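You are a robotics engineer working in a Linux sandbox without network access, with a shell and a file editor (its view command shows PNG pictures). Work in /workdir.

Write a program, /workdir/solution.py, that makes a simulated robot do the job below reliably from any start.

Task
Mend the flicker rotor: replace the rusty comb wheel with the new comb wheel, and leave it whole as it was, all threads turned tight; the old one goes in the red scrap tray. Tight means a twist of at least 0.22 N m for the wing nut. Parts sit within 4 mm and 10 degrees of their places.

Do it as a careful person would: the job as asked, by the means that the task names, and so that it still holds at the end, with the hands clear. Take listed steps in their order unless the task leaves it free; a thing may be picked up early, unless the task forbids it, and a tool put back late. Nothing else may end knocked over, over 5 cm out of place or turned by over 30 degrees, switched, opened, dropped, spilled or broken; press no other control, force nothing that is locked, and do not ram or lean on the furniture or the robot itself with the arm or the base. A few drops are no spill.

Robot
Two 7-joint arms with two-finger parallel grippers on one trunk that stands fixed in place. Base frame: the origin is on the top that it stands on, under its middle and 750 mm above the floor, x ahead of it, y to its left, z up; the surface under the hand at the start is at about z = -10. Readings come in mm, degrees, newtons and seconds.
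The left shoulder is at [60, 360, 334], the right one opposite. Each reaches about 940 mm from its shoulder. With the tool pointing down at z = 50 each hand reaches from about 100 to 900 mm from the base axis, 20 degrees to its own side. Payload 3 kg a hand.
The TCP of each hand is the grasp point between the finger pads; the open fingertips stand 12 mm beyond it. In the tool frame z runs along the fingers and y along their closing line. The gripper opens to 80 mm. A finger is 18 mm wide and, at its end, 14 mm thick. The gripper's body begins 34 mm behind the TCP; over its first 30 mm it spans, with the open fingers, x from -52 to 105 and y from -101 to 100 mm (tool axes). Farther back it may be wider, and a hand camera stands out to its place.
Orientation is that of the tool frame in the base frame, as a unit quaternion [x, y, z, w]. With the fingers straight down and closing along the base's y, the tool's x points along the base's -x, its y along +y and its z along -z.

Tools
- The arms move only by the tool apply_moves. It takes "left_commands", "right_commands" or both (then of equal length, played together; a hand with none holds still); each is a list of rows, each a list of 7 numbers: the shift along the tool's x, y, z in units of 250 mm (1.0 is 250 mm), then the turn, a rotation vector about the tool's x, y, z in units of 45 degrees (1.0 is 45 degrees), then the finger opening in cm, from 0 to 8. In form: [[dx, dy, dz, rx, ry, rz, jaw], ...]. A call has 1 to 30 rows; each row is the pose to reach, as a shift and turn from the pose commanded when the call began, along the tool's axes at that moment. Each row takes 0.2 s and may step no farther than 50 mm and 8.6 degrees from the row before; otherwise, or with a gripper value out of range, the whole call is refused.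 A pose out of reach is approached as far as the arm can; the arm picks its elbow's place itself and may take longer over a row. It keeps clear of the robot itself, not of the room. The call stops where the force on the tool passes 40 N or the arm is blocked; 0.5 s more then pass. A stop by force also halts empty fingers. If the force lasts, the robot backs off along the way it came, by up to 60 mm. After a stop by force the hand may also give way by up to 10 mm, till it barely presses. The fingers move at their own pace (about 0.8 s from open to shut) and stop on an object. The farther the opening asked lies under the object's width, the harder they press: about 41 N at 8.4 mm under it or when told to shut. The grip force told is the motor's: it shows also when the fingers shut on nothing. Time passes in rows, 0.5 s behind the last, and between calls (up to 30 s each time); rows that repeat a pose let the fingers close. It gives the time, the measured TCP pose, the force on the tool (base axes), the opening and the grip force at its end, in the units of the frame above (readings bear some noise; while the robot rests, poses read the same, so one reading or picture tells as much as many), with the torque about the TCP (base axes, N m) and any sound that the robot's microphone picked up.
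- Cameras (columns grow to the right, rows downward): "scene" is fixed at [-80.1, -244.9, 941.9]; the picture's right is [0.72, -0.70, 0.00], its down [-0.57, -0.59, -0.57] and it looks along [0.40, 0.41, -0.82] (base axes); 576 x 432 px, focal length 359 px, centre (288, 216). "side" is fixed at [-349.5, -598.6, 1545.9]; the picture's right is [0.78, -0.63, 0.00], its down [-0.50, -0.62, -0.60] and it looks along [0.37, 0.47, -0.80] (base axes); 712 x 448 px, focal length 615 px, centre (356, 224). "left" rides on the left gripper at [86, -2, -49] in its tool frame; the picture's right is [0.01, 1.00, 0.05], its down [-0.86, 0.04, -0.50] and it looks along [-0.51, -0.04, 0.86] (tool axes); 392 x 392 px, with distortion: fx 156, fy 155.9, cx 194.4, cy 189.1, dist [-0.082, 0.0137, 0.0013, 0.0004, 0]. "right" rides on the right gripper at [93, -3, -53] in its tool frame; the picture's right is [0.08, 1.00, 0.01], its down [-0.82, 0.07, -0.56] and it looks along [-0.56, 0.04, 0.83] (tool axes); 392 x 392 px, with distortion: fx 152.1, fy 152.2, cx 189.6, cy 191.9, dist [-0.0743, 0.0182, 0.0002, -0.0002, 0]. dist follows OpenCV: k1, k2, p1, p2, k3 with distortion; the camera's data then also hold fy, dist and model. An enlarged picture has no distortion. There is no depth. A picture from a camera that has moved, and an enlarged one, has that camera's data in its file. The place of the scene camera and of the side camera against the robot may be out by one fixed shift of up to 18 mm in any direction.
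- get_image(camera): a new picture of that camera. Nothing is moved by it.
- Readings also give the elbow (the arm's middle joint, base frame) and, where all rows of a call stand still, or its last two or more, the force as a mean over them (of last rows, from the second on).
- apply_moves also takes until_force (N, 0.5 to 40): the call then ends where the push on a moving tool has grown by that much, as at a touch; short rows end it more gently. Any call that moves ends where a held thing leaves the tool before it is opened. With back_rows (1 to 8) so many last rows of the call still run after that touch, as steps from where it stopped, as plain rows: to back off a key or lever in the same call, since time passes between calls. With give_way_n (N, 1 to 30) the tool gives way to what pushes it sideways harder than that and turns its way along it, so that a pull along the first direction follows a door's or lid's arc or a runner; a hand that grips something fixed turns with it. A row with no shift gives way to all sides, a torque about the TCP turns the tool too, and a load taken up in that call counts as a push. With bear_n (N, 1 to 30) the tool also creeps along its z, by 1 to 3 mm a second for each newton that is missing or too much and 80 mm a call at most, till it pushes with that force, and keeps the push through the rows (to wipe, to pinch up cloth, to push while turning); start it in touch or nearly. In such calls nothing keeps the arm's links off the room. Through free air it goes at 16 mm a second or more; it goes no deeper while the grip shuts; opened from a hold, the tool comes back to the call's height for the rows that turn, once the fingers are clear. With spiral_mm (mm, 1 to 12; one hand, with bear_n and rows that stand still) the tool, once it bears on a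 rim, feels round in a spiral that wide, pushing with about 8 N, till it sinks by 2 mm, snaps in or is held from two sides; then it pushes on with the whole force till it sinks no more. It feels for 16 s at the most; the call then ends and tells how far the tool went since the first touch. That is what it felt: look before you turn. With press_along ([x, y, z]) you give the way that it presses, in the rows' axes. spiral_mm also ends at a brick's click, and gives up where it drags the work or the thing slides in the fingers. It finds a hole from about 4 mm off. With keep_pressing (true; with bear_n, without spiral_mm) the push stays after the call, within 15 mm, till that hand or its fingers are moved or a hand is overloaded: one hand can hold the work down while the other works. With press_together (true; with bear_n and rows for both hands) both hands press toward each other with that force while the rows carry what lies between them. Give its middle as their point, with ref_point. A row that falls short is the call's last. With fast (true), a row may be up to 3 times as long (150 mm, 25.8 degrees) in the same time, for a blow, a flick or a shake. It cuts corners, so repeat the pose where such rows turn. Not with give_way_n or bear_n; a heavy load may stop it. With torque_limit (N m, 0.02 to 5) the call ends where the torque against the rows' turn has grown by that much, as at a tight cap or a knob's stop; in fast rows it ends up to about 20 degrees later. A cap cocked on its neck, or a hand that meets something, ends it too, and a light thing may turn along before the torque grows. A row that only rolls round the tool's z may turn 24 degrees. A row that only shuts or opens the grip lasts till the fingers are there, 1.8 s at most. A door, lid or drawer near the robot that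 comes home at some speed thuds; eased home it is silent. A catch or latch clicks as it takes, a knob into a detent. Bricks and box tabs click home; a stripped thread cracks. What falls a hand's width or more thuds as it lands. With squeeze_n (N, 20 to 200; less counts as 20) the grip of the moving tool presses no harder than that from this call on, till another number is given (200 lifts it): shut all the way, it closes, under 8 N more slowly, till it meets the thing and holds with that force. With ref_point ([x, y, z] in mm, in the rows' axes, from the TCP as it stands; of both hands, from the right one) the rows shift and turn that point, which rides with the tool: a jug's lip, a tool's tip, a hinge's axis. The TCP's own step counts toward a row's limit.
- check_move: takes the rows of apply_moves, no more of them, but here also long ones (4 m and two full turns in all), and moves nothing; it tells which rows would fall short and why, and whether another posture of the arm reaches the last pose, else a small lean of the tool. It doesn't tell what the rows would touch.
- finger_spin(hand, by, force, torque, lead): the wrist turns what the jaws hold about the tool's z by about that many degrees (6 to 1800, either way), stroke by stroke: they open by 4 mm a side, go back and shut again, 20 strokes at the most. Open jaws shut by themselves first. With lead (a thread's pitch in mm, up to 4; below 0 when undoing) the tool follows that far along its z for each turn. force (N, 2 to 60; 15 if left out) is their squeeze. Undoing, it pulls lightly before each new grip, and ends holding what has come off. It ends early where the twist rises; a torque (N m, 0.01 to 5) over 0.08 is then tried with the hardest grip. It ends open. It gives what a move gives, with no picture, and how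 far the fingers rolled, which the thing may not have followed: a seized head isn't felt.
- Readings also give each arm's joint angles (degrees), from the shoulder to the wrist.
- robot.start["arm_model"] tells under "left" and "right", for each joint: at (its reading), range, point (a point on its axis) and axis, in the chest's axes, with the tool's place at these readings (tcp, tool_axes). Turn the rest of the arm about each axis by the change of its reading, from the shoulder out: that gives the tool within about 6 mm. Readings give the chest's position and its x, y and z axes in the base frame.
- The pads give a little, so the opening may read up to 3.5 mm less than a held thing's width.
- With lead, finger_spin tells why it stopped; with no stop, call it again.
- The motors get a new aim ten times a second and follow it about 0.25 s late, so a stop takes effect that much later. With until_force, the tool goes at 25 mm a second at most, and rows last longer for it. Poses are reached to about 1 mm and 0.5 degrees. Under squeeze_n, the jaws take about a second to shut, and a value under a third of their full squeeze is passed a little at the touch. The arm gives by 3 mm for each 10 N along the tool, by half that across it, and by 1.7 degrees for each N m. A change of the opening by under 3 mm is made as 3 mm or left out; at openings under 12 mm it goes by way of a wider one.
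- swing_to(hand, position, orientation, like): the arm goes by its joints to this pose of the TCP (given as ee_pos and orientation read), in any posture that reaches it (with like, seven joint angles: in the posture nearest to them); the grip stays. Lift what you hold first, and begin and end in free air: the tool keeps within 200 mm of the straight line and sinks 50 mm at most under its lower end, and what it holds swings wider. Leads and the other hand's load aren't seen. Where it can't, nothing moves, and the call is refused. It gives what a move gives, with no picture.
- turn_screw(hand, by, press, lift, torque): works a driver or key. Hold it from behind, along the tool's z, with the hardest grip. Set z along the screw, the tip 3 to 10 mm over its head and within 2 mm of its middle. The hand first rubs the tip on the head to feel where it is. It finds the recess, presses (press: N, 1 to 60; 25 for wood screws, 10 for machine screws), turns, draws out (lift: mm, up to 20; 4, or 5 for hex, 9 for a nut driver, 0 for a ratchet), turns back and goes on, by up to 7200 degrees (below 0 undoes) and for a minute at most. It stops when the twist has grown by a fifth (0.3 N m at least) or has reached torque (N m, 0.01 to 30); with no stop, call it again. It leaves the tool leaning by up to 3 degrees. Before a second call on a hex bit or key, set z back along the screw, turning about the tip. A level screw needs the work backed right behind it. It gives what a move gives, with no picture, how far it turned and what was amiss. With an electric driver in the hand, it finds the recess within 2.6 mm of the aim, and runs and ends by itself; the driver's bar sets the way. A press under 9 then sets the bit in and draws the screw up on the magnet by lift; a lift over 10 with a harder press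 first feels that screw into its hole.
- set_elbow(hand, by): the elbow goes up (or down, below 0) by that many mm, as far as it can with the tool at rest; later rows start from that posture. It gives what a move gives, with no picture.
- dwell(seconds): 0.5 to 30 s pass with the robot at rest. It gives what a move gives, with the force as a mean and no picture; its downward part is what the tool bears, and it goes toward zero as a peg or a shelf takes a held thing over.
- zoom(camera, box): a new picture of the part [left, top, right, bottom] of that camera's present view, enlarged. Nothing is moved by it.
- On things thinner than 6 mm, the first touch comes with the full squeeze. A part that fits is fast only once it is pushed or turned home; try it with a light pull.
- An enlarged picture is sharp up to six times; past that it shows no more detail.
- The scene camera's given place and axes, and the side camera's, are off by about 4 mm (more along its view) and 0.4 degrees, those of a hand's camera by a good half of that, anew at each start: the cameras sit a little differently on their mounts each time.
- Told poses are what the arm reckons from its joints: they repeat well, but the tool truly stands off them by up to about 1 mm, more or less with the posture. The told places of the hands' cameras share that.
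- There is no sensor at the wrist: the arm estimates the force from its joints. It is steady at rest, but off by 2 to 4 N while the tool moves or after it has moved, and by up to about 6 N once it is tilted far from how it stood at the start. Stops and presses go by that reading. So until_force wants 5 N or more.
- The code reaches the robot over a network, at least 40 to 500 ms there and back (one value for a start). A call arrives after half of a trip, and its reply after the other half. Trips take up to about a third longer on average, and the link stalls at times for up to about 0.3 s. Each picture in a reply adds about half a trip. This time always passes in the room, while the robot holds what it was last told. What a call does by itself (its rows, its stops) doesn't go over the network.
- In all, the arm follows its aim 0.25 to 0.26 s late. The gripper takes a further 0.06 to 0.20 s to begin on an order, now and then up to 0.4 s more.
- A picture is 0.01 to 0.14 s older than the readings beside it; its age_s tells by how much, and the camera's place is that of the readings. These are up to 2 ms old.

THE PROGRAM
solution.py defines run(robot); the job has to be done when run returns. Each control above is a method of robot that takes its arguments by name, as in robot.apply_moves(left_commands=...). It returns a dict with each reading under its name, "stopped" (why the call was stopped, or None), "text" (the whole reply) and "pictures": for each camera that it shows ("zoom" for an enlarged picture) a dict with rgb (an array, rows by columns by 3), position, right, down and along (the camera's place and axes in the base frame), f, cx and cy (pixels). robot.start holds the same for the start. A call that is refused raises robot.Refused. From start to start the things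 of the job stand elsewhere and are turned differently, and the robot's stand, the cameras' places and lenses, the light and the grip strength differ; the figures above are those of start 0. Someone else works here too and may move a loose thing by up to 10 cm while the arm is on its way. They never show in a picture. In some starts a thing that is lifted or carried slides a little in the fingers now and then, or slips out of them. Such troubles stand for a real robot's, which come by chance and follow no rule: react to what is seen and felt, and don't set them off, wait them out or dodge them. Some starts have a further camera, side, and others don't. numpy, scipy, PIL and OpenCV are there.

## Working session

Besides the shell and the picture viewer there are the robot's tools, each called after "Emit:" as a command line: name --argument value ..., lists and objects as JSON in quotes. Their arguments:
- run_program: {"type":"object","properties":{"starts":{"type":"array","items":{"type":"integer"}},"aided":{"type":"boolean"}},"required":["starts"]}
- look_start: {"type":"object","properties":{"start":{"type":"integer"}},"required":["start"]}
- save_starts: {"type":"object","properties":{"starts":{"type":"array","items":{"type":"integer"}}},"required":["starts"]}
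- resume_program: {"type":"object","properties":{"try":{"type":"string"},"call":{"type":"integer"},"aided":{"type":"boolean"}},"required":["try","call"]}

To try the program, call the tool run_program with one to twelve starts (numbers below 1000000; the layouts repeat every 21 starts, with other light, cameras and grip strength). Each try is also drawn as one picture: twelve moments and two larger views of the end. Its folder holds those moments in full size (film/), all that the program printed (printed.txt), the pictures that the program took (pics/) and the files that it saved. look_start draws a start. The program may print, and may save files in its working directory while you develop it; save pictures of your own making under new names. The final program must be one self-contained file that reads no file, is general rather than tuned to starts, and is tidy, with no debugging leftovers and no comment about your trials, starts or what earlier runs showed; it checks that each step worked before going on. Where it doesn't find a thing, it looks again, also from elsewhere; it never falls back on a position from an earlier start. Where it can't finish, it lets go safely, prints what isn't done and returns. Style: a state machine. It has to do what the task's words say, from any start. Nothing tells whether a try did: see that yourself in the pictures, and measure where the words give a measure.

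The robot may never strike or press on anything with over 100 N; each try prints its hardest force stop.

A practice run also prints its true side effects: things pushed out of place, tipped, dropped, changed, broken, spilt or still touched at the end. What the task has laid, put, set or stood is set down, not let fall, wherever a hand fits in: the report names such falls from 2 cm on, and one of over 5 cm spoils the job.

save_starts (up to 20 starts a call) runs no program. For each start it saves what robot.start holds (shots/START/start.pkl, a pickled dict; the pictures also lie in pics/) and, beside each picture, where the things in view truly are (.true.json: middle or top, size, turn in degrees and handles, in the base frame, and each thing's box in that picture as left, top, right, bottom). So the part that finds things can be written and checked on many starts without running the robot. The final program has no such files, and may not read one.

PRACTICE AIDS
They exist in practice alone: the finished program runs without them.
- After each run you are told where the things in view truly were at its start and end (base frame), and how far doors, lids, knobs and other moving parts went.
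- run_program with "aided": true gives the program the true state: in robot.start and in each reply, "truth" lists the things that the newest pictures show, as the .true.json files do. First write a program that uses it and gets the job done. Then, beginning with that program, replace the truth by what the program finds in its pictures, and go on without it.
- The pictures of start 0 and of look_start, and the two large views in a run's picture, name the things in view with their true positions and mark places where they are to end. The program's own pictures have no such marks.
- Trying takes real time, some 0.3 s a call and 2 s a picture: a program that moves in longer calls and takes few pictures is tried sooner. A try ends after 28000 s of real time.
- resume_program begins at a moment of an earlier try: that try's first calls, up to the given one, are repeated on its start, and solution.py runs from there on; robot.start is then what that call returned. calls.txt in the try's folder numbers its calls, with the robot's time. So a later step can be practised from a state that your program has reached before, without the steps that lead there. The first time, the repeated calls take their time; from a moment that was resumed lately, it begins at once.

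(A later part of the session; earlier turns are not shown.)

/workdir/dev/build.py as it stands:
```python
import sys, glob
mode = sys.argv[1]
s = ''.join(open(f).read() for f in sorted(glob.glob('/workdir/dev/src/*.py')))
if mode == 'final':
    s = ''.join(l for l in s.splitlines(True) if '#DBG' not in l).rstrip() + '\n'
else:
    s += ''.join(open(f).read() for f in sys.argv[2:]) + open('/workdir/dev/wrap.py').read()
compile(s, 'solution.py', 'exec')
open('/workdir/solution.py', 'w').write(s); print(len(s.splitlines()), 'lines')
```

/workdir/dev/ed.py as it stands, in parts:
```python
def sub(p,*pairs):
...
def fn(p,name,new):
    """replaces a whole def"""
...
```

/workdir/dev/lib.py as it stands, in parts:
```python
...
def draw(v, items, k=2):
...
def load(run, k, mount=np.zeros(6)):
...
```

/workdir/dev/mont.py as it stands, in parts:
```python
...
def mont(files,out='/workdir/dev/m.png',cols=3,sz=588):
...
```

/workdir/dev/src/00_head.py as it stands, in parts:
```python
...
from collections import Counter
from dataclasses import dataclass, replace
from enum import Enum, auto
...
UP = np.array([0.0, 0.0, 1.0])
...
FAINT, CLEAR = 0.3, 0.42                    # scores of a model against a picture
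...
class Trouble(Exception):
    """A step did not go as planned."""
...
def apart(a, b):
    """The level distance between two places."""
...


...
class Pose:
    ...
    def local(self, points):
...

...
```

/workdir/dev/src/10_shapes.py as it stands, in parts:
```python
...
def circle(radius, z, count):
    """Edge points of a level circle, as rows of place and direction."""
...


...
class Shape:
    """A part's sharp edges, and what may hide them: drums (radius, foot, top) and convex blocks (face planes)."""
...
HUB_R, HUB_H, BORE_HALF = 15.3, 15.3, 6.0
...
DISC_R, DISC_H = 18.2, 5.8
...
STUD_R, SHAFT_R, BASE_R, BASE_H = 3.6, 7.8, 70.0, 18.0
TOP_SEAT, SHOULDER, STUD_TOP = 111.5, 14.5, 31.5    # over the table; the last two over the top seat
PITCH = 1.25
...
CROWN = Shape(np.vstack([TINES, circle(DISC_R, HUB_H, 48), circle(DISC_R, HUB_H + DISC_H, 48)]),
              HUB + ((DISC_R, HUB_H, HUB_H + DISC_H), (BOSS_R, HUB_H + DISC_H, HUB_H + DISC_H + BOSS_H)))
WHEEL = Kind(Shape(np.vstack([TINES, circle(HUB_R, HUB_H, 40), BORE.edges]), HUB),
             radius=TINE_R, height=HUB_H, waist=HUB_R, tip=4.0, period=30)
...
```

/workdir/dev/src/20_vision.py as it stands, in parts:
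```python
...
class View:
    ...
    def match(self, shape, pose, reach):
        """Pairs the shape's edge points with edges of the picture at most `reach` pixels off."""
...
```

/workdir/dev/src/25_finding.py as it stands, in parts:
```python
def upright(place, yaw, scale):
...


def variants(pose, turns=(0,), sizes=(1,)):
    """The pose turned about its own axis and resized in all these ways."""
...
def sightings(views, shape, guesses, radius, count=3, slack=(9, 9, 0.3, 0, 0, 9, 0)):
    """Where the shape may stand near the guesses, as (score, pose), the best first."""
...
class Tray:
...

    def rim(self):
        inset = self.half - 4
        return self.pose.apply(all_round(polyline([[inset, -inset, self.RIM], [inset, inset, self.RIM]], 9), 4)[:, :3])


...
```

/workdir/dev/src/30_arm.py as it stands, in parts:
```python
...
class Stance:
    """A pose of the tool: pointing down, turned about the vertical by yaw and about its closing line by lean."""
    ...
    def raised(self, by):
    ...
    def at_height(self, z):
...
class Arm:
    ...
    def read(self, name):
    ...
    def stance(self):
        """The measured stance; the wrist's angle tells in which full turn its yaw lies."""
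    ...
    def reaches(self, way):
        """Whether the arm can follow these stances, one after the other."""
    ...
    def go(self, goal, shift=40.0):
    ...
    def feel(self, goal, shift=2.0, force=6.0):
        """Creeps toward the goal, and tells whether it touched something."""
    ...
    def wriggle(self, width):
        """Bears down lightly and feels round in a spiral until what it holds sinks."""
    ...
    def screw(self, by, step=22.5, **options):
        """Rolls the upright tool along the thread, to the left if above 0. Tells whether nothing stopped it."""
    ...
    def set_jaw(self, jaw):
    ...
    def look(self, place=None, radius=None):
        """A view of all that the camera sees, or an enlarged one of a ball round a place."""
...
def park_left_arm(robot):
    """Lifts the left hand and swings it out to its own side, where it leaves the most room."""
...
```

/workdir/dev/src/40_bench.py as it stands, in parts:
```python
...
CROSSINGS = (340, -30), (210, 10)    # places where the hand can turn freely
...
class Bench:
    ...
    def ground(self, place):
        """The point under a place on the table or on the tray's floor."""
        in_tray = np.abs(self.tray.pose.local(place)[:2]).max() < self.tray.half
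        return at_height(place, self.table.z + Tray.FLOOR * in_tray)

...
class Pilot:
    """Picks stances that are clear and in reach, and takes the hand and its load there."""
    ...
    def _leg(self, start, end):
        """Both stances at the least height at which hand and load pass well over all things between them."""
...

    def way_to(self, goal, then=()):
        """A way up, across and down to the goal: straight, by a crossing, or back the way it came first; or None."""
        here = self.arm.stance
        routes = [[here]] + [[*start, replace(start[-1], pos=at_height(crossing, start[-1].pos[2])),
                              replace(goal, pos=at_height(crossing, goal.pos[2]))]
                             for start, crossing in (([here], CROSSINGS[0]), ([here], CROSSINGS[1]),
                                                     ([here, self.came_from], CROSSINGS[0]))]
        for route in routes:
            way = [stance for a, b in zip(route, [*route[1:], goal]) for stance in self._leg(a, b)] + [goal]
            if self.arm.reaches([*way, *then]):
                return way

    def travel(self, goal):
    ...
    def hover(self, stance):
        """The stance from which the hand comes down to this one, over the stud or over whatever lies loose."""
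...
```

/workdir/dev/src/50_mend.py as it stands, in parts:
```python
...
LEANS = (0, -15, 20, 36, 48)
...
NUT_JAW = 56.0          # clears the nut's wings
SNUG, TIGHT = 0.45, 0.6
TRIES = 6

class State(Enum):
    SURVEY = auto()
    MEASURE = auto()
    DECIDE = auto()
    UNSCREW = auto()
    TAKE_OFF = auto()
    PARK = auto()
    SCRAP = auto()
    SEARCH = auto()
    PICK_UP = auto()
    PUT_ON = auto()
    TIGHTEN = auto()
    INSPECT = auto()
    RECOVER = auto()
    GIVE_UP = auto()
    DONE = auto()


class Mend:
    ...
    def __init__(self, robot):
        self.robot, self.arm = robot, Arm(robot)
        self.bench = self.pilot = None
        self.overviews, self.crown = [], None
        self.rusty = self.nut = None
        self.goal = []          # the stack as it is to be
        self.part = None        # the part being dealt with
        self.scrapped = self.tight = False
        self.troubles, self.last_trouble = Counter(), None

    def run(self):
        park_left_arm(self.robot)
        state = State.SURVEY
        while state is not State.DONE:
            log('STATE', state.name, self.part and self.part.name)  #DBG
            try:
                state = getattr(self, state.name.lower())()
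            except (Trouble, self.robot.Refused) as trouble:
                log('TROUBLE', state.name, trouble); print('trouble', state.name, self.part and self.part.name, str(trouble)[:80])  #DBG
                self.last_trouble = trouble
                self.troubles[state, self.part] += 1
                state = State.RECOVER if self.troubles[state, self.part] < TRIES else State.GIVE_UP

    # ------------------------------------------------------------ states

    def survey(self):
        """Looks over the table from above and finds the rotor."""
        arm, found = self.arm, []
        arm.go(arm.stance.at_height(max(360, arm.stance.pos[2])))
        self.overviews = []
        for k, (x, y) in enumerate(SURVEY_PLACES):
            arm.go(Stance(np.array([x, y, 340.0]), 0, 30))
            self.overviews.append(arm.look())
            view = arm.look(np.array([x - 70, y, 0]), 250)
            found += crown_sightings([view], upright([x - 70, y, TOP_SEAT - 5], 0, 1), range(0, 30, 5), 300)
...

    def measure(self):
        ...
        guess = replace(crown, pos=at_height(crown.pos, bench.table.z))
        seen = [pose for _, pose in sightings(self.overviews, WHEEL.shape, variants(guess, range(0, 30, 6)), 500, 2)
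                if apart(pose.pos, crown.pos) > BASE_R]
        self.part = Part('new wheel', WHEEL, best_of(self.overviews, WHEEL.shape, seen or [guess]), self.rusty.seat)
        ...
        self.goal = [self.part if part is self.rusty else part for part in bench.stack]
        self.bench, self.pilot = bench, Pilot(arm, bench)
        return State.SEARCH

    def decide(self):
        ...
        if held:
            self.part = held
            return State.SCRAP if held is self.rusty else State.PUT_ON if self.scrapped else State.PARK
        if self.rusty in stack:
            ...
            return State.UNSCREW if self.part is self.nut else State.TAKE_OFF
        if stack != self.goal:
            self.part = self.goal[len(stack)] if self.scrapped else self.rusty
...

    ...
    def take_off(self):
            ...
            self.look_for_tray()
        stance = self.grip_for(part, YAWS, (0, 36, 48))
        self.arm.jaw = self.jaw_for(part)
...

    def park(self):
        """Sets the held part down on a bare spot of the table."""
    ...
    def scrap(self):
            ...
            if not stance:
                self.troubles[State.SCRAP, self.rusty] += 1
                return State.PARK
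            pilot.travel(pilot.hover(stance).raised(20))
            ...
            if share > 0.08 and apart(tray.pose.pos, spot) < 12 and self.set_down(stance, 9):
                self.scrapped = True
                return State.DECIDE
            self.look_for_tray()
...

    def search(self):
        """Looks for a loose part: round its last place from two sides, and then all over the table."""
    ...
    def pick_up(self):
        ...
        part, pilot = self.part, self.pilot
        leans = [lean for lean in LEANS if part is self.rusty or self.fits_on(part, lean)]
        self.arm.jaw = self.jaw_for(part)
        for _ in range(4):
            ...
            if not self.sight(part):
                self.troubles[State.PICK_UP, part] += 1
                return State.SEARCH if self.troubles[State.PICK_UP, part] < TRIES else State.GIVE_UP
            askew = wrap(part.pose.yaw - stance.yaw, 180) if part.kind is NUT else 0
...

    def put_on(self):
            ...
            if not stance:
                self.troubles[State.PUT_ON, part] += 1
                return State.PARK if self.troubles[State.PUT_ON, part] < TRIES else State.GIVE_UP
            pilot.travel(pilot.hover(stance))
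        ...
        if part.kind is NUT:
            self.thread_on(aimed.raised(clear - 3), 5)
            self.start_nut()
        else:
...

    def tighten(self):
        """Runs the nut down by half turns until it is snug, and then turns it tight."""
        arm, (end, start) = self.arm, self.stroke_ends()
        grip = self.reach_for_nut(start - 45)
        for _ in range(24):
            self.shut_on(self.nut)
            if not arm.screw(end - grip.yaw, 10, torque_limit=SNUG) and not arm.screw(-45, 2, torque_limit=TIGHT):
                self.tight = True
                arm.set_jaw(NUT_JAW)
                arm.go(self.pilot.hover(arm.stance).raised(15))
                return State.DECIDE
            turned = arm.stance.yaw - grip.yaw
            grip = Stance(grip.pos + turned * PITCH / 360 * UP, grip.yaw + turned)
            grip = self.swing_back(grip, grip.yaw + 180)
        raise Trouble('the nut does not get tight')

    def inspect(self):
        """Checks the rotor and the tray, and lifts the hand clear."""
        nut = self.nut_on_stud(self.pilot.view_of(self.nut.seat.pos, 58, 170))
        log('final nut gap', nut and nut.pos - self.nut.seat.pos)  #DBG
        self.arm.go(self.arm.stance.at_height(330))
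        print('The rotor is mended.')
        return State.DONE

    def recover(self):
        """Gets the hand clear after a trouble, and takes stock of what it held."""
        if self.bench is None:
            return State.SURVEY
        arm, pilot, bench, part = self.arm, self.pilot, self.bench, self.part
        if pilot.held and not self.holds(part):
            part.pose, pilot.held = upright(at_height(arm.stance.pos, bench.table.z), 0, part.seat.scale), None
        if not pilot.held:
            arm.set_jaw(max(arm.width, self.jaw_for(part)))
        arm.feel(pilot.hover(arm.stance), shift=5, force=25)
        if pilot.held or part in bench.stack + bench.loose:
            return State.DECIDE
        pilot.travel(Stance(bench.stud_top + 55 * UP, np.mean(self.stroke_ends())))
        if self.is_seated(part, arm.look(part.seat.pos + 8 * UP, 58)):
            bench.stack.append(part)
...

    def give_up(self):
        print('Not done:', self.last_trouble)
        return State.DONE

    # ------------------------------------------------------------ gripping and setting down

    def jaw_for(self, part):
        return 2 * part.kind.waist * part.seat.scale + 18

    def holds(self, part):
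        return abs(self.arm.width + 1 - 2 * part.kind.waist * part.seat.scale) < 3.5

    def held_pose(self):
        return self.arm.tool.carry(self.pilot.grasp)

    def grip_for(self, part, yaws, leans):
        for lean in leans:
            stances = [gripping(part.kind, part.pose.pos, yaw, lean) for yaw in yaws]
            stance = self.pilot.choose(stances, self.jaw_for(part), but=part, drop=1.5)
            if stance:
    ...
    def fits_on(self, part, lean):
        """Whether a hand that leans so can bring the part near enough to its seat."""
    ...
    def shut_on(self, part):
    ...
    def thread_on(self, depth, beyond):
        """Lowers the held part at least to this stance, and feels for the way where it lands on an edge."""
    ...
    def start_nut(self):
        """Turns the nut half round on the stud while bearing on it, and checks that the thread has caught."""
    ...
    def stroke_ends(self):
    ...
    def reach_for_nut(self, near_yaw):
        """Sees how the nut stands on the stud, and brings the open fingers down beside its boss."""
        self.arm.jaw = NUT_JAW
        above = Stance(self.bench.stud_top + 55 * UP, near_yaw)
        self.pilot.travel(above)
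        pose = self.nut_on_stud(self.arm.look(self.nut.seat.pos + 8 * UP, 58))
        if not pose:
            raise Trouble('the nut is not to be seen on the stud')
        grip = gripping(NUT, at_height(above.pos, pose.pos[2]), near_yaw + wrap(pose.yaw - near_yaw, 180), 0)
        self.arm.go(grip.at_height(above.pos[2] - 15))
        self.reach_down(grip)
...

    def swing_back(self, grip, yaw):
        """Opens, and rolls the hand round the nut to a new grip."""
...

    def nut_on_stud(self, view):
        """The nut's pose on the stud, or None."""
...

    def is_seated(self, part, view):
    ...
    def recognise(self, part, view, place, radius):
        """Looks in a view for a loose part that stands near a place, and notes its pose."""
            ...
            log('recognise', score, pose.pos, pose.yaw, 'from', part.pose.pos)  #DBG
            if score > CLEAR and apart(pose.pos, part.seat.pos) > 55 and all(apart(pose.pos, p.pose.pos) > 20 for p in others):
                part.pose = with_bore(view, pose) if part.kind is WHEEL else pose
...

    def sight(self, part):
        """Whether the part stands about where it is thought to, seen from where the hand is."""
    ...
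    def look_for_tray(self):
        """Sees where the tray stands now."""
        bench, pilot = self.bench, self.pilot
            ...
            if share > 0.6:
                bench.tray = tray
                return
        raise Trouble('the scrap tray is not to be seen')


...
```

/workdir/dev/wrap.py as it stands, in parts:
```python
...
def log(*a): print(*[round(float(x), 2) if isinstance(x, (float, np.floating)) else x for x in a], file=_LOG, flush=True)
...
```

View /workdir/dev/m.png

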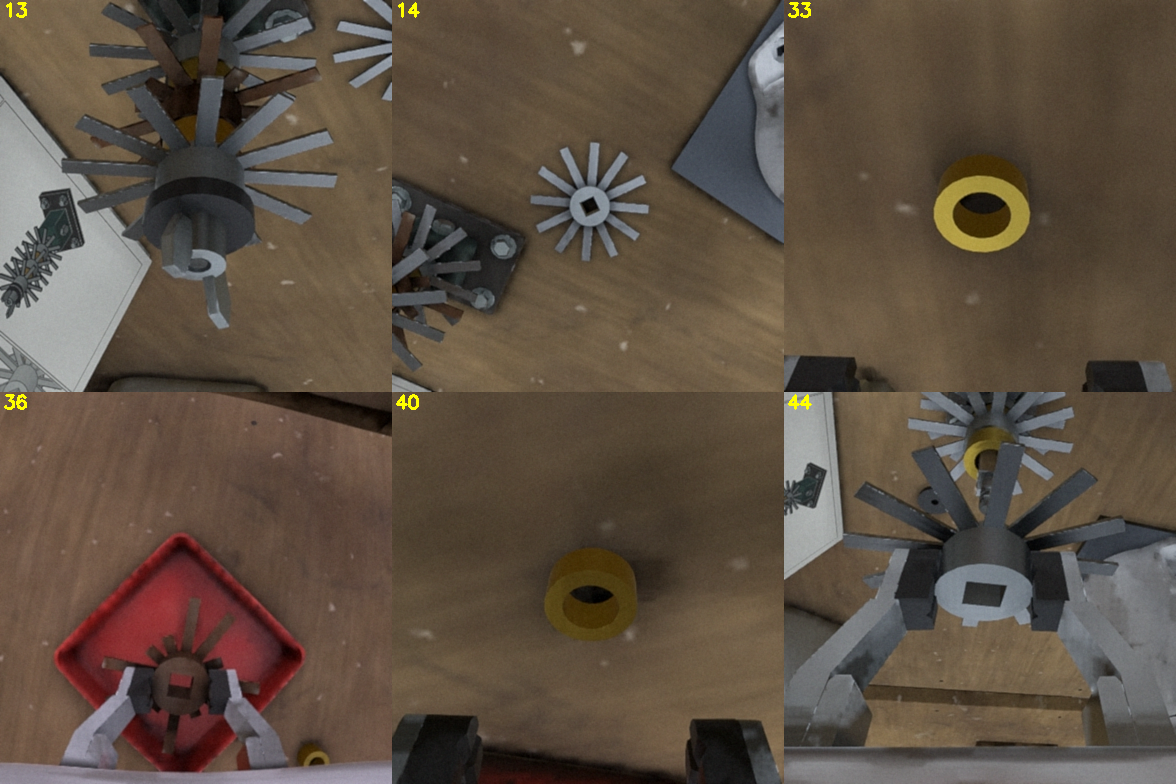

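```bash
cd /workdir/dev; python3 - <<'E'
from ed import *
sub('00',("from dataclasses","from contextlib import suppress\nfrom dataclasses"))
sub('40',("""        in_tray = np.abs(self.tray.pose.local(place)[:2]).max() < self.tray.half
        return at_height(place, self.table.z + Tray.FLOOR * in_tray)""","""        return at_height(place, self.table.z + Tray.FLOOR * self.tray.holds(place))"""))
sub('25',("""    def rim(self):""","""    def holds(self, place, margin=0.0):
        return bool(np.abs(self.pose.local(place)[:2]).max() < self.half - margin)

    def rim(self):"""))
sub('50',("SNUG, TIGHT = 0.45, 0.6\n","TIGHT = 0.42            # the 0.22 N m asked for, and what the reading may be off\nCLEAR_HEIGHT = 330.0\n"),
("""                self.last_trouble = trouble
                self.troubles[state, self.part] += 1
                state = State.RECOVER if self.troubles[state, self.part] < TRIES else State.GIVE_UP
""","""                state = self.setback(trouble, State.RECOVER)

    def setback(self, trouble, remedy):
        \"\"\"Counts a trouble. Gives the state that remedies it, unless it has come too often.\"\"\"
        self.last_trouble = trouble
        self.troubles[self.state, self.part] += 1
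        return remedy if self.troubles[self.state, self.part] < TRIES else State.GIVE_UP
"""),
("""        park_left_arm(self.robot)
        state = State.SURVEY
        while state is not State.DONE:
            log('STATE', state.name, self.part and self.part.name)  #DBG
            try:
                state = getattr(self, state.name.lower())()
""","""        while self.state is not State.DONE:
            log('STATE', self.state.name, self.part and self.part.name)  #DBG
            try:
                self.state = getattr(self, self.state.name.lower())()
"""),
("""                log('TROUBLE', state.name, trouble); print('trouble', state.name, self.part and self.part.name, str(trouble)[:80])  #DBG
                state = self.setback""","""                self.state = self.setback"""),
("""        self.last_trouble = trouble
""","""        log('TROUBLE', self.state.name, trouble); print(self.state.name, self.part and self.part.name, ':', str(trouble)[:60])  #DBG
        self.last_trouble = trouble
"""),
("        self.bench = self.pilot = None\n","        self.state = State.MAKE_ROOM\n        self.bench = self.pilot = None\n"),
("    SURVEY = auto()\n","    MAKE_ROOM = auto()\n    SURVEY = auto()\n"),
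("""    def survey(self):""","""    def make_room(self):
        \"\"\"Lifts the right hand and puts the left arm aside.\"\"\"
        self.arm.go(self.arm.stance.at_height(max(360, self.arm.stance.pos[2])))
        park_left_arm(self.robot)
        return State.SURVEY

    def survey(self):"""),
("""        arm.go(arm.stance.at_height(max(360, arm.stance.pos[2])))
        self.overviews""","""        self.overviews"""),
("""        seen = [pose for _, pose in sightings(self.overviews, WHEEL.shape, variants(guess, range(0, 30, 6)), 500, 2)
                if apart(pose.pos, crown.pos) > BASE_R]""","""        seen = [pose for score, pose in sightings(self.overviews, WHEEL.shape, variants(guess, range(0, 30, 6)), 500, 2)
                if score > CLEAR and apart(pose.pos, crown.pos) > BASE_R]
        log('new wheel', [p.pos for p in seen])  #DBG"""),
("""        self.bench, self.pilot = bench, Pilot(arm, bench)
        return State.SEARCH""","""        self.bench, self.pilot = bench, Pilot(arm, bench)
        return State.DECIDE if seen else State.SEARCH"""),
("State.PUT_ON if self.scrapped else State.PARK","State.PARK if self.rusty in stack else State.PUT_ON"),
("        if stack != self.goal:","        if stack != self.goal or not self.scrapped:"),
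("""                self.troubles[State.SCRAP, self.rusty] += 1
                return State.PARK""","""                return self.setback('the tray is out of reach with this grip', State.PARK)"""),
("""                self.scrapped = True
                return State.DECIDE""","""                bench.loose.append(self.rusty)
                self.scrapped = self.sight(self.rusty)
                return State.DECIDE if self.scrapped else self.setback('the rusty wheel is not in the tray', State.SEARCH)"""),
("""                self.troubles[State.PICK_UP, part] += 1
                return State.SEARCH if self.troubles[State.PICK_UP, part] < TRIES else State.GIVE_UP""",
"""                return self.setback(f'the {part.name} is not where it was', State.SEARCH)"""),
("""                self.troubles[State.PUT_ON, part] += 1
                return State.PARK if self.troubles[State.PUT_ON, part] < TRIES else State.GIVE_UP""",
"""                return self.setback('the shaft is out of reach with this grip', State.PARK)"""),
("YAWS, (0, 36, 48))","YAWS, (36, 48, 0) if part is self.rusty else (0, 36, 48))"),
("""        leans = [lean for lean in LEANS if part is self.rusty or self.fits_on(part, lean)]
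""","""        leans = LEANS[::-1] if part is self.rusty else [lean for lean in LEANS if self.fits_on(part, lean)]
        leans = np.roll(leans, -self.troubles[State.SCRAP, part] - self.troubles[State.PUT_ON, part] // 2)
"""),
("if score > CLEAR and apart(pose.pos, part.seat.pos) > 55","if score > (0.25 if part.kind is WHEEL else CLEAR) and apart(pose.pos, part.seat.pos) > 55"),
)
fn('50','tighten','''
    def tighten(self):
        """Runs the nut down by half turns until it is snug, and then turns it tight."""
        arm, (end, start) = self.arm, self.stroke_ends()
        self.part, idle = self.nut, []
        grip = self.reach_for_nut(start - 45)
        for _ in range(24):
            idle.append(arm.twist)
            self.shut_on(self.nut)
            if not arm.screw(end - grip.yaw, 10, torque_limit=TIGHT):
                break
            idle.append(arm.twist)
            grip = self.swing_back(Stance(grip.pos + (end - grip.yaw) * PITCH / 360 * UP, end), start)
        for _ in range(30):
            if arm.twist > np.median(idle) + TIGHT + 0.1:
                break
            arm.screw(-1.5)
        borne = arm.twist
        arm.set_jaw(NUT_JAW)
        self.tight = borne - arm.twist > TIGHT
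        log('twist', borne - arm.twist, np.median(idle))  #DBG
        arm.go(self.pilot.hover(arm.stance).raised(15))
        return State.DECIDE if self.tight else self.setback('the nut does not get tight', State.TIGHTEN)
''')
fn('50','inspect','''
    def inspect(self):
        """Checks the rotor and the tray, and lifts the hand clear."""
        bench, self.part = self.bench, self.nut
        view = self.view_stud(self.arm.stance.yaw)
        nut = self.nut_on_stud(view)
        crowns = sightings([view], CROWN, variants(bench.crown, (-5, 0, 5)), 3, 1)
        log('final nut gap', nut and nut.pos - self.nut.seat.pos, [(s, p.pos - bench.crown.pos, p.yaw - bench.crown.yaw) for s, p in crowns])  #DBG
        if not nut or not any(score > FAINT for score, _ in crowns):
            raise Trouble('the rotor does not look whole')
        if nut.pos[2] > self.nut.seat.pos[2] + 2.5:
            self.tight = False
            return self.setback('the nut jams short of its seat', State.UNSCREW)
        self.part = self.rusty
        view = self.look_for_tray()
        self.scrapped = self.recognise(self.rusty, view, bench.tray.pose.pos, 60) and bench.tray.holds(self.rusty.pose.pos, 30)
        if not self.scrapped:
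            return self.setback('the rusty wheel is not in the tray', State.SEARCH)
        self.arm.go(self.arm.stance.at_height(CLEAR_HEIGHT))
        print('The rotor is mended and the rusty wheel lies in the scrap tray.')
        return State.DONE
''')
fn('50','give_up','''
    def give_up(self):
        """Sets down what the hand holds, lifts the hand clear, and tells what is left to do."""
        arm, failing = self.arm, suppress(Trouble, self.robot.Refused)
        with failing:
            if self.pilot and self.pilot.held:
                self.park()
        with failing:
            if self.pilot and self.pilot.held:
                arm.feel(arm.stance.at_height(self.bench.table.z))
        with failing:
            arm.set_jaw(max(arm.width, NUT_JAW))
            arm.feel(arm.stance.at_height(CLEAR_HEIGHT), shift=5, force=25)
        steps = {'scrapping the rusty wheel': self.scrapped,
                 'rebuilding the rotor with the new wheel': self.bench and self.bench.stack == self.goal,
                 'tightening the wing nut': self.tight}
        print(f'Giving up: {self.last_trouble}. Not done:', ', '.join(s for s in steps if not steps[s]) or 'the last check')
        return State.DONE
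''')
sub('50',("""        self.arm.jaw = NUT_JAW
        above = Stance(self.bench.stud_top + 55 * UP, near_yaw)
        self.pilot.travel(above)
        pose = self.nut_on_stud(self.arm.look(self.nut.seat.pos + 8 * UP, 58))
""","""        pose = self.nut_on_stud(self.view_stud(near_yaw)) or self.nut_on_stud(self.view_stud(np.mean(self.stroke_ends())))
"""),("at_height(above.pos, pose.pos[2])","at_height(self.nut.seat.pos, pose.pos[2])"),("grip.at_height(above.pos[2] - 15)","grip.at_height(self.bench.stud_top[2] + 40)"),
("""    def nut_on_stud(""","""    def view_stud(self, yaw, part=None):
        \"\"\"Takes the open hand over the stud, and gives a slanting view of a part's seat, or else of the nut's.\"\"\"
        self.arm.jaw = NUT_JAW
        self.pilot.travel(Stance(self.bench.stud_top + 55 * UP, np.clip(yaw, *self.stroke_ends())))
        return self.arm.look((part or self.nut).seat.pos + 8 * UP, 58)

    def nut_on_stud("""),
("""        pilot.travel(Stance(bench.stud_top + 55 * UP, np.mean(self.stroke_ends())))
        if self.is_seated(part, arm.look(part.seat.pos + 8 * UP, 58)):""","""        if self.is_seated(part, self.view_stud(arm.stance.yaw, part)):"""),
("""                bench.tray = tray
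                return
""","""                bench.tray = tray
                return view
"""),("Sees where the tray stands now.","Sees where the tray stands now, and gives that view."))
E
python3 build.py dev
```

```text
1530 lines
```

Emit:
run_program --starts '[7]' --aided true

```text
start 7: the program ran to its end; ended at 899 s after 619 calls; force stops 0; side effects: none; picture: runs/018_start7/film.png
truly, at the start (base frame, mm): comb wheel middle [233.0, 149.0, 65.0], turned -81.0 degrees; brass spacer middle [233.0, 149.0, 79.0], turned -81.0 degrees; comb wheel middle [77.0, 209.0, 5.0], turned -132.0 degrees; brass spacer middle [233.0, 149.0, 107.0], turned -81.0 degrees; comb wheel middle [233.0, 149.0, 121.0], turned -81.0 degrees; end disc middle [233.0, 149.0, 132.0], turned -81.0 degrees; wing nut middle [233.0, 149.0, 147.0], turned -37.0 degrees; rusty comb wheel middle [233.0, 149.0, 93.0], turned -81.0 degrees; red scrap tray inside top [208.0, -135.0, 1.0], turned -78.0 degrees; leaflet middle [448.0, 189.0, 136.0], turned -92.0 degrees; flicker case middle [396.0, 681.0, 108.0], turned -53.0 degrees
truly, at the end (base frame, mm): comb wheel middle [233.0, 149.0, 65.0], turned -83.0 degrees; brass spacer middle [233.0, 149.0, 79.0], turned -83.0 degrees; comb wheel middle [234.0, 149.0, 92.0], turned -174.0 degrees; brass spacer middle [233.0, 148.0, 106.0], turned -86.0 degrees; comb wheel middle [233.0, 149.0, 120.0], turned -87.0 degrees; end disc middle [233.0, 148.0, 131.0], turned -82.0 degrees; wing nut middle [233.0, 149.0, 145.0], turned 160.0 degrees; rusty comb wheel middle [208.0, -135.0, 9.0], turned -81.0 degrees; red scrap tray inside top [208.0, -135.0, 1.0], turned -78.0 degrees; red scrap tray middle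 [208.0, -135.0, 12.0], turned -78.0 degrees; leaflet middle [448.0, 189.0, 136.0], turned -92.0 degrees
PUT_ON wing nut : the wing nut does not go on
PUT_ON wing nut : the wing nut does not go on
PUT_ON wing nut : the wing nut does not go on
TIGHTEN wing nut : the nut does not get tight
The rotor is mended and the rusty wheel lies in the scrap tray.
```

```bash
cd /workdir; grep -n "STATE PUT_ON wing nut" -B8 -A28 runs/018_start7/log.txt | grep -v check | head -44 | cut -c1-330 | sed "s/'press_along[^}]*//"; grep -n "^twist\|^thread_on\|^grasp wing\|^nut\|^final\|^seated" runs/018_start7/log.txt | cut -c1-170 | tail -42
```

```text
475-    430 apply 6  t 530.2 [ 397.  -154.2   64. ] yaw 53.5 lean 0.0 F [ 1.1 -0.3  0.5] Tz -0.02 w 35.4
476-    431 zoom v049 {'box': [132, 123, 277, 268]}
477-recognise 0.8 [ 396.6 -154.8   -1.8] 53.77 from [ 396.  -154.7   -1.8]
478-    432 apply 1  t 531.8 [ 397.7 -154.1   55.1] yaw 53.6 lean -0.1 F [ 0.3 -0.5 -0.1] Tz 0.17 w 35.4
479-    433 apply 14 {'until_force': 6.0} t 535.4 [ 396.5 -154.8   13.4] yaw 54.1 lean -0.1 F [ 1.7 -0.3  0.3] Tz 0.34 w 35.4
480-    434 apply 1  t 536.8 [ 396.5 -154.9   13.4] yaw 54.1 lean -0.1 F [ 1.8 -0.3  0.3] Tz 0.33 w 17.1
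481-    435 apply 6  t 538.8 [ 397.2 -155.2   64.1] yaw 53.6 lean 0.3 F [ 1.6 -0.3 -0.1] Tz 0.0 w 17.1
482-STATE DECIDE wing nut
483:STATE PUT_ON wing nut
484-    438 apply 6  t 541.6 [ 396.6 -155.4  273.4] yaw 53.7 lean 0.2 F [ 0.7 -0.2 -0.2] Tz -0.09 w 17.1
485-    439 apply 15  t 545.4 [234.3 149.2 274.5] yaw 165.6 lean -0.2 F [ 1.5 -0.8  0.8] Tz -0.04 w 17.1
486-    440 apply 3  t 546.8 [233.8 148.4 181.7] yaw 166.7 lean -0.0 F [ 0.9  0.8 -0.5] Tz 0.08 w 17.1
487-    441 zoom v050 {'box': [101, 156, 303, 358]}
488-in_fingers 0.65 0.02 [ 1.1 -0.3  0.6] 1.21
489-grasp wing nut 0.65 [1.24, -0.38, -0.63] yaw -0.12 tilt 0.11 y -0.29
490-    442 apply 2  t 548.4 [233.9 148.3 170.2] yaw 166.2 lean -0.0 F [ 2.3  0.6 -0.1] Tz 0.09 w 17.1
491-    443 apply 1  t 549.4 [232.3 148.  165.7] yaw 165.8 lean -0.2 F [ 2.2  0.3 -0.2] Tz 0.05 w 17.1
492-    444 apply 7 {'until_force': 6.0} t 551.3 [232.4 148.8 159.5] yaw 165.8 lean -0.1 F [ 2.1 -0.3  1. ] Tz 0.21 w 17.1 stopped in row 6 TOUCH
493-thread_on [-0.3  0.4  1.7]
494-    445 apply 4 {'bear_n': 7, 'spiral_mm': 3, } t 556.1 [232.3 148.9 159.3] yaw 165.5 lean 0.0 F [2.1 0.7 1.5] Tz 0.18 w 17.1 the right tool went since the first touch: [0.0, 0.0, -0.2] stopped in row 4 (right hand): it sank and bears again, or is held from two sides
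495-    446 apply 4 {'until_force': 6.0} t 557.5 [232.3 148.9 159.3] yaw 165.5 lean 0.0 F [2.1 0.1 1.6] Tz 0.17 w 17.1 stopped in row 3 TOUCH
496-thread_on [-0.4  0.5  1.5]
497-    447 apply 4 {'bear_n': 7, 'spiral_mm': 3, } t 562.8 [232.4 148.9 159.1] yaw 165.5 lean -0.0 F [2.4 0.1 1. ] Tz 0.16 w 17.1 the right tool went since the first touch: [0.0, 0.0, -0.2] stopped in row 4 (right hand): it sank and bears again, or is held from two sides
498-    448 apply 4 {'until_force': 6.0} t 564.1 [232.4 148.9 159.1] yaw 165.5 lean -0.0 F [ 2.3 -0.4  1.2] Tz 0.17 w 17.1 stopped in row 3 TOUCH
499-thread_on [-0.3  0.5  1.3]
500-    449 apply 4 {'bear_n': 7, 'spiral_mm': 3, } t 569.4 [232.5 148.9 159.1] yaw 165.4 lean 0.1 F [1.9 0.1 1.1] Tz 0.12 w 17.1 the right tool went since the first touch: [0.0, 0.0, -0.2] stopped in row 4 (right hand): it sank and bears again, or is held from two sides
501-    450 apply 4 {'until_force': 6.0} t 570.7 [232.6 148.9 159.1] yaw 165.4 lean 0.1 F [ 1.7 -0.3  1.3] Tz 0.12 w 17.1 stopped in row 3 TOUCH
502-thread_on [-0.1  0.5  1.3]
503-    451 apply 4 {'bear_n': 7, 'spiral_mm': 3, } t 576.6 [232.5 148.8 158.8] yaw 165.7 lean 0.4 F [ 2.2 -1.3  0.2] Tz 0.09 w 17.1 the right tool went since the first touch: [0.0, -0.1, -0.2] stopped in row 4 (right hand): it sank and bears again, or is held from two sides
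504-    452 apply 3 {'until_force': 6.0} t 577.9 [232.5 148.8 158.8] yaw 165.7 lean 0.4 F [ 2.5 -0.1  0.3] Tz 0.09 w 17.1 stopped in row 3 TOUCH
505-TROUBLE PUT_ON the wing nut does not go on
506-STATE RECOVER wing nut
507-    453 apply 5 {'until_force': 25} t 579.7 [232.3 148.7 182. ] yaw 165.7 lean 0.4 F [1.1 0.1 0.1] Tz 0.01 w 17.1
508-STATE DECIDE wing nut
509:STATE PUT_ON wing nut
510-    456 zoom v051 {'box': [99, 154, 304, 359]}
511-in_fingers 0.67 -0.0 [-0.1 -0.  -0.1] 1.07
512-grasp wing nut 0.67 [0.25, 0.04, 0.54] yaw 7.4 tilt 0.59 y -0.25
513-    457 apply 2  t 581.8 [231.9 148.4 170.6] yaw 166.3 lean -0.1 F [ 0.2  0.4 -0.2] Tz 0.06 w 17.1
514-    458 apply 1  t 582.8 [232.3 149.1 166.4] yaw 166.2 lean -0.2 F [ 0.1  0.  -0.2] Tz -0.05 w 17.1
515-    459 apply 7 {'until_force': 6.0} t 584.7 [232.4 148.9 159.6] yaw 165.7 lean -0.1 F [0.7 0.2 0.8] Tz 0.24 w 17.1 stopped in row 6 TOUCH
516-thread_on [-0.1  0.4  1.2]
517-    460 apply 4 {'bear_n': 7, 'spiral_mm': 3, } t 588.9 [232.4 148.8 159.4] yaw 165.2 lean -0.1 F [1.  1.5 0.9] Tz 0.17 w 17.1 the right tool went since the first touch: [0.0, -0.1, -0.1] stopped in row 4 (right hand): it sank and bears again, or is held from two sides
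518-    461 apply 4 {'until_force': 6.0} t 590.2 [232.5 148.9 159.4] yaw 165.2 lean -0.3 F [ 0.7 -0.2  1.2] Tz 0.12 w 17.1 stopped in row 3 TOUCH
44:nut 0.75 (array([ 0., -0.,  1.]), 143) [([233.0, 149.0, 147.0], -37.0, 0, 136.0)]
133:grasp wing nut 0.63 [0.22, 0.62, -0.18] yaw -21.22 tilt 0.23 y 0.26
147:seated [(0.71, array([ 0. ,  0.4, -0.2]), 0.0)]
176:seated [(0.73, array([0.1, 0.2, 0.3]), 0.5)]
209:seated [(0.76, array([-0.3,  0.1, -0.1]), 0.0)]
388:thread_on [ 0.2  0.  -1. ]
392:seated [(0.65, array([ 0.6, -0.4,  0.1]), 0.7)]
414:thread_on [ 0.2 -0.4 -1.5]
418:seated [(0.76, array([ 0.1, -0.6, -0.2]), 0.0)]
441:thread_on [ 0.5  0.2 -0.7]
445:seated [(0.69, array([0.3, 0.5, 0.3]), -0.7)]
466:thread_on [ 0.1 -0.  -1.4]
470:seated [(0.74, array([ 0.2,  0. , -0.3]), 0.0)]
489:grasp wing nut 0.65 [1.24, -0.38, -0.63] yaw -0.12 tilt 0.11 y -0.29
493:thread_on [-0.3  0.4  1.7]
496:thread_on [-0.4  0.5  1.5]
499:thread_on [-0.3  0.5  1.3]
502:thread_on [-0.1  0.5  1.3]
512:grasp wing nut 0.67 [0.25, 0.04, 0.54] yaw 7.4 tilt 0.59 y -0.25
516:thread_on [-0.1  0.4  1.2]
519:thread_on [0.  0.4 1. ]
522:thread_on [0.  0.4 0.8]
525:thread_on [-0.1  0.4  0.6]
535:grasp wing nut 0.67 [-0.3, 0.4, 0.11] yaw 2.25 tilt 0.1 y 0.15
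539:thread_on [-0.2 -0.2  0.5]
542:thread_on [-0.3 -0.1  0.3]
545:thread_on [-0.2 -0.2  0.1]
548:thread_on [-0.5  0.3  0.2]
558:grasp wing nut 0.58 [-0.94, -0.23, -0.44] yaw 2.96 tilt 0.89 y -0.07
562:thread_on [-0.4  0.2  0.4]
565:thread_on [-0.4  0.2  0.1]
567:thread_on [-0.4  0.1 -0. ]
574:nut 0.71 (array([0. , 0. , 7.8]), 8) [([233.0, 149.0, 153.0], -172.0, 0, 142.0)]
581:nut 0.75 (array([0.1, 0.3, 7.9]), 8) [([233.0, 149.0, 153.0], -172.0, 0, 142.0)]
658:twist 0.38 0.01
665:nut 0.73 (array([ 0.1,  0.2, -0.5]), 155) [([233.0, 149.0, 145.0], -26.0, 0, 134.0)]
691:twist 0.64 0.16
697:nut 0.79 (array([ 0.2,  0.1, -0.9]), 160) [([233.0, 149.0, 145.0], 160.0, 0, 134.0)]
698:final nut gap [ 0.2  0.1 -0.9] [(0.6278231710587728, array([ 0.1, -0.2, -0. ]), -5.306139199981526)]
```

```bash
cd /workdir/dev; for r in 016_start1 017_start2 018_start7; do grep "^crown \[" ../runs/$r/log.txt | cut -c1-90; grep -m1 "^nut" ../runs/$r/log.txt; grep -m1 -B4 "STATE DECIDE wing nut" ../runs/$r/log.txt | cut -c1-130| head -3;  grep -m1 -A4 "STATE TAKE_OFF end disc" ../runs/$r/log.txt | grep zoom; done
cat >> lib.py <<'E'
def calib(run):
    l=[l for l in open(f'/workdir/runs/{run}/log.txt') if l.startswith('crown [')][-1]
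    m=re.match(r'crown \[(.*?)\] (\S+) (\S+) \[(.*?)\]',l)
    return upright(np.array(m[1].split(),float),float(m[2]),float(m[3])/96), np.array(m[4].split(),float)
def after(run, text):
    t=open(f'/workdir/runs/{run}/log.txt').read(); t=t[t.index(text):]
    return int(re.search(r' v(\d\d\d)',t)[1])
E
python3 - <<'E'
from lib import *
ims=[]
for r in ['016_start1','017_start2','018_start7']:
    c,m=calib(r); v=load(r,after(r,'STATE TAKE_OFF end disc'),m)
    ims.append(draw(v,[(Shape(np.vstack([circle(STUD_R,STUD_TOP,20),circle(DISC_R,HUB_H+DISC_H,40)]),()),c)],3)[330:930,290:890])
mont(ims,cols=3,sz=400)
E
```

```text
crown [363.9 128.4 109.1] 23.88 95.4 [ 0.3  2.  -0.5 -0.  -0.3 -0. ] [0.73, 0.6, 0.77, 0.6
nut 0.82 (array([ 0.1, -0. , -0.3]), 107) [([364.0, 128.0, 140.0], 108.0, 0, 130.0)]
    118 apply 1  t 158.1 [364.  128.4 150.1] yaw 13.6 lean -0.0 F [-1.2 -2.2  2.6] Tz -0.15 w 16.2
    119 apply 8  t 160.3 [363.7 128.7 150.9] yaw 193.9 lean -0.1 F [-0.1  0.3  1.6] Tz -0.07 w 16.2
    120 apply 8 {'until_force': 7} t 162.7 [363.5 128.6 157.8] yaw 192.9 lean -0.1 F [ 0.5 -0.3  2.2] Tz -0.12 w 16.2
    139 zoom v019 {'box': [146, 119, 274, 246]}
crown [315.1 136.6 108.1] 5.72 97.8 [ 1.4  3.6 -1.2  0.1  0.1  0.1] [0.65, 0.55, 0.65, 0.5
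nut 0.83 (array([-0.2,  0.1, -0.4]), 96) [([315.0, 137.0, 140.0], -84.0, 0, 129.0)]
    120 apply 1  t 166.0 [314.9 136.5 149.5] yaw 18.2 lean 0.3 F [-3.2 -1.1  0.2] Tz -0.1 w 16.7
    121 apply 8  t 168.3 [315.6 136.7 151.2] yaw 198.1 lean -0.3 F [-0.5 -2.8 -1.6] Tz -0.01 w 16.7
    122 apply 8 {'until_force': 7} t 170.6 [314.8 136.3 158.2] yaw 198.1 lean -0.2 F [-0.2 -2.2 -1.8] Tz -0.17 w 16.7
    141 zoom v019 {'box': [110, 156, 255, 301]}
crown [233.9 148.5 113.6] 8.53 99.56 [-2.1  0.1  2.5 -0.  -0.1 -0. ] [0.66, 0.55, 0.68, 0.
nut 0.75 (array([ 0., -0.,  1.]), 143) [([233.0, 149.0, 147.0], -37.0, 0, 136.0)]
    122 apply 1  t 191.2 [233.7 148.5 158.4] yaw 26.2 lean 0.4 F [ 0.5 -0.7  0.9] Tz 0.15 w 16.2
    123 apply 8  t 193.6 [233.5 148.5 159. ] yaw 206.2 lean -0.1 F [ 1.6 -0.3  0.3] Tz 0.07 w 16.2
    124 apply 9 {'until_force': 7} t 196.2 [233.9 148.1 167.2] yaw 206.1 lean -0.1 F [ 0.4 -0.4 -0.2] Tz 0.06 w 16.2
    145 zoom v018 {'box': [131, 130, 274, 273]}
```

View /workdir/dev/m.png

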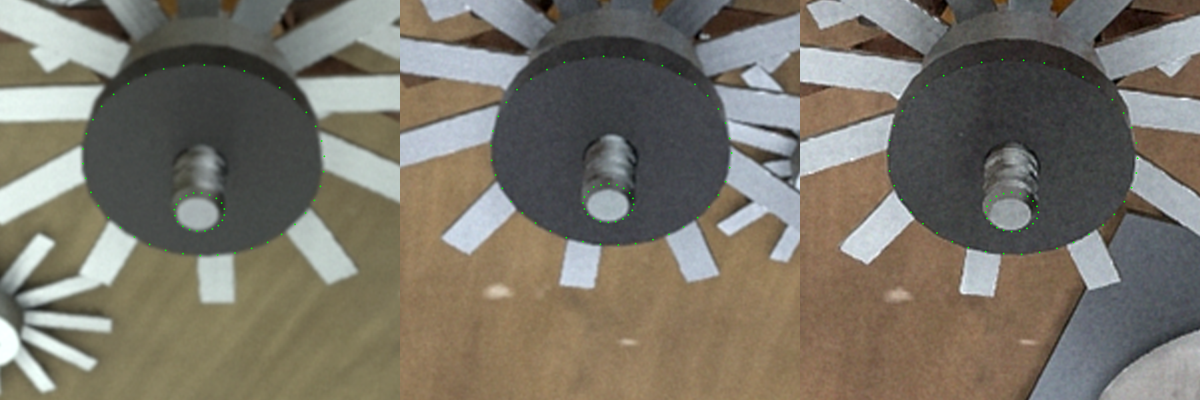

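```bash
cd /workdir/dev; python3 - <<'E'
from ed import *
sub('50',("""            self.thread_on(aimed.raised(clear - 3), 5)
            self.start_nut()""","""            arm.feel(aimed)
            if arm.stance.pos[2] > aimed.pos[2] + clear - 3:
                arm.wriggle(3)
            self.start_nut()"""),
("""        self.tight = borne - arm.twist > TIGHT
""","""        self.tight = borne - (arm.twist + np.median(idle)) / 2 > TIGHT
"""),("log('twist', borne - arm.twist, np.median(idle))","log('twist', borne, arm.twist, np.median(idle))"))
fn('40','way_to','''
    def way_to(self, goal, then=()):
        """A low and short way to the goal: straight, by a crossing, or first back the way the hand came; or None."""
        here = self.arm.stance
        routes = [[here, goal]]
        for start, crossing in ([here], CROSSINGS[0]), ([here], CROSSINGS[1]), ([here, self.came_from], CROSSINGS[0]):
            routes.append([*start, *(replace(end, pos=at_height(crossing, end.pos[2])) for end in (start[-1], goal)), goal])
        ways = [[here, *(stance for a, b in zip(route, route[1:]) for stance in self._leg(a, b)), goal] for route in routes]
        for way in sorted(ways, key=lambda way: np.abs(np.diff([s.pos * [1, 1, 2] for s in way], axis=0)).sum()):
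            if self.arm.reaches([*way[1:], *then]):
                return way
''')
E
python3 build.py dev
```

```text
1531 lines
```

Emit:
run_program --starts '[1,17]' --aided true

```text
start 1: the program ran to its end; ended at 647 s after 456 calls; force stops 0; side effects: none; picture: runs/019_start1/film.png
truly, at the start (base frame, mm): comb wheel middle [364.0, 128.0, 62.0], turned -96.0 degrees; comb wheel middle [385.0, 320.0, 5.0], turned -135.0 degrees; comb wheel middle [364.0, 128.0, 116.0], turned -96.0 degrees; end disc middle [364.0, 128.0, 127.0], turned -96.0 degrees; wing nut middle [364.0, 128.0, 140.0], turned 108.0 degrees; rusty comb wheel middle [364.0, 128.0, 89.0], turned -96.0 degrees; red scrap tray inside top [259.0, -215.0, 1.0], turned -93.0 degrees; leaflet middle [625.0, 108.0, 129.0], turned -95.0 degrees
truly, at the end (base frame, mm): comb wheel middle [364.0, 128.0, 62.0], turned -98.0 degrees; brass spacer middle [364.0, 128.0, 76.0], turned -98.0 degrees; comb wheel middle [364.0, 128.0, 89.0], turned -99.0 degrees; brass spacer middle [364.0, 128.0, 102.0], turned -81.0 degrees; comb wheel middle [364.0, 128.0, 116.0], turned -97.0 degrees; end disc middle [364.0, 129.0, 126.0], turned -111.0 degrees; wing nut middle [364.0, 128.0, 140.0], turned -2.0 degrees; rusty comb wheel middle [261.0, -217.0, 9.0], turned -156.0 degrees; red scrap tray inside top [259.0, -215.0, 1.0], turned -93.0 degrees; leaflet middle [625.0, 108.0, 129.0], turned -95.0 degrees
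PUT_ON upper spacer : the fingers are empty
TIGHTEN wing nut : the nut does not get tight
TIGHTEN wing nut : no way leads there
TIGHTEN wing nut : no way leads there
TIGHTEN wing nut : no way leads there
TIGHTEN wing nut : no way leads there
TIGHTEN wing nut : no way leads there
Giving up: no way leads there. Not done: tightening the wing nut

start 17: the program ran to its end; ended at 543 s after 420 calls; force stops 0; side effects: none; picture: runs/019_start17/film.png
truly, at the start (base frame, mm): comb wheel middle [239.0, 99.0, 56.0], turned -85.0 degrees; comb wheel middle [334.0, 104.0, 0.0], turned 79.0 degrees; comb wheel middle [239.0, 99.0, 108.0], turned -85.0 degrees; end disc middle [239.0, 99.0, 118.0], turned -85.0 degrees; wing nut middle [239.0, 99.0, 133.0], turned -173.0 degrees; rusty comb wheel middle [239.0, 99.0, 82.0], turned -85.0 degrees; red scrap tray inside top [216.0, -128.0, -3.0], turned -70.0 degrees; leaflet middle [530.0, 134.0, 118.0], turned -90.0 degrees
truly, at the end (base frame, mm): comb wheel middle [239.0, 99.0, 56.0], turned -86.0 degrees; brass spacer middle [239.0, 99.0, 69.0], turned -86.0 degrees; comb wheel middle [239.0, 99.0, 82.0], turned -178.0 degrees; brass spacer middle [239.0, 99.0, 94.0], turned -93.0 degrees; comb wheel middle [239.0, 99.0, 107.0], turned -92.0 degrees; end disc middle [239.0, 98.0, 117.0], turned -85.0 degrees; wing nut middle [239.0, 99.0, 130.0], turned -177.0 degrees; rusty comb wheel middle [217.0, -129.0, 4.0], turned -85.0 degrees; red scrap tray inside top [216.0, -128.0, -3.0], turned -70.0 degrees; red scrap tray middle [216.0, -128.0, 7.0], turned -70.0 degrees
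PICK_UP end disc : the end disc is not where it was
The rotor is mended and the rusty wheel lies in the scrap tray.
```

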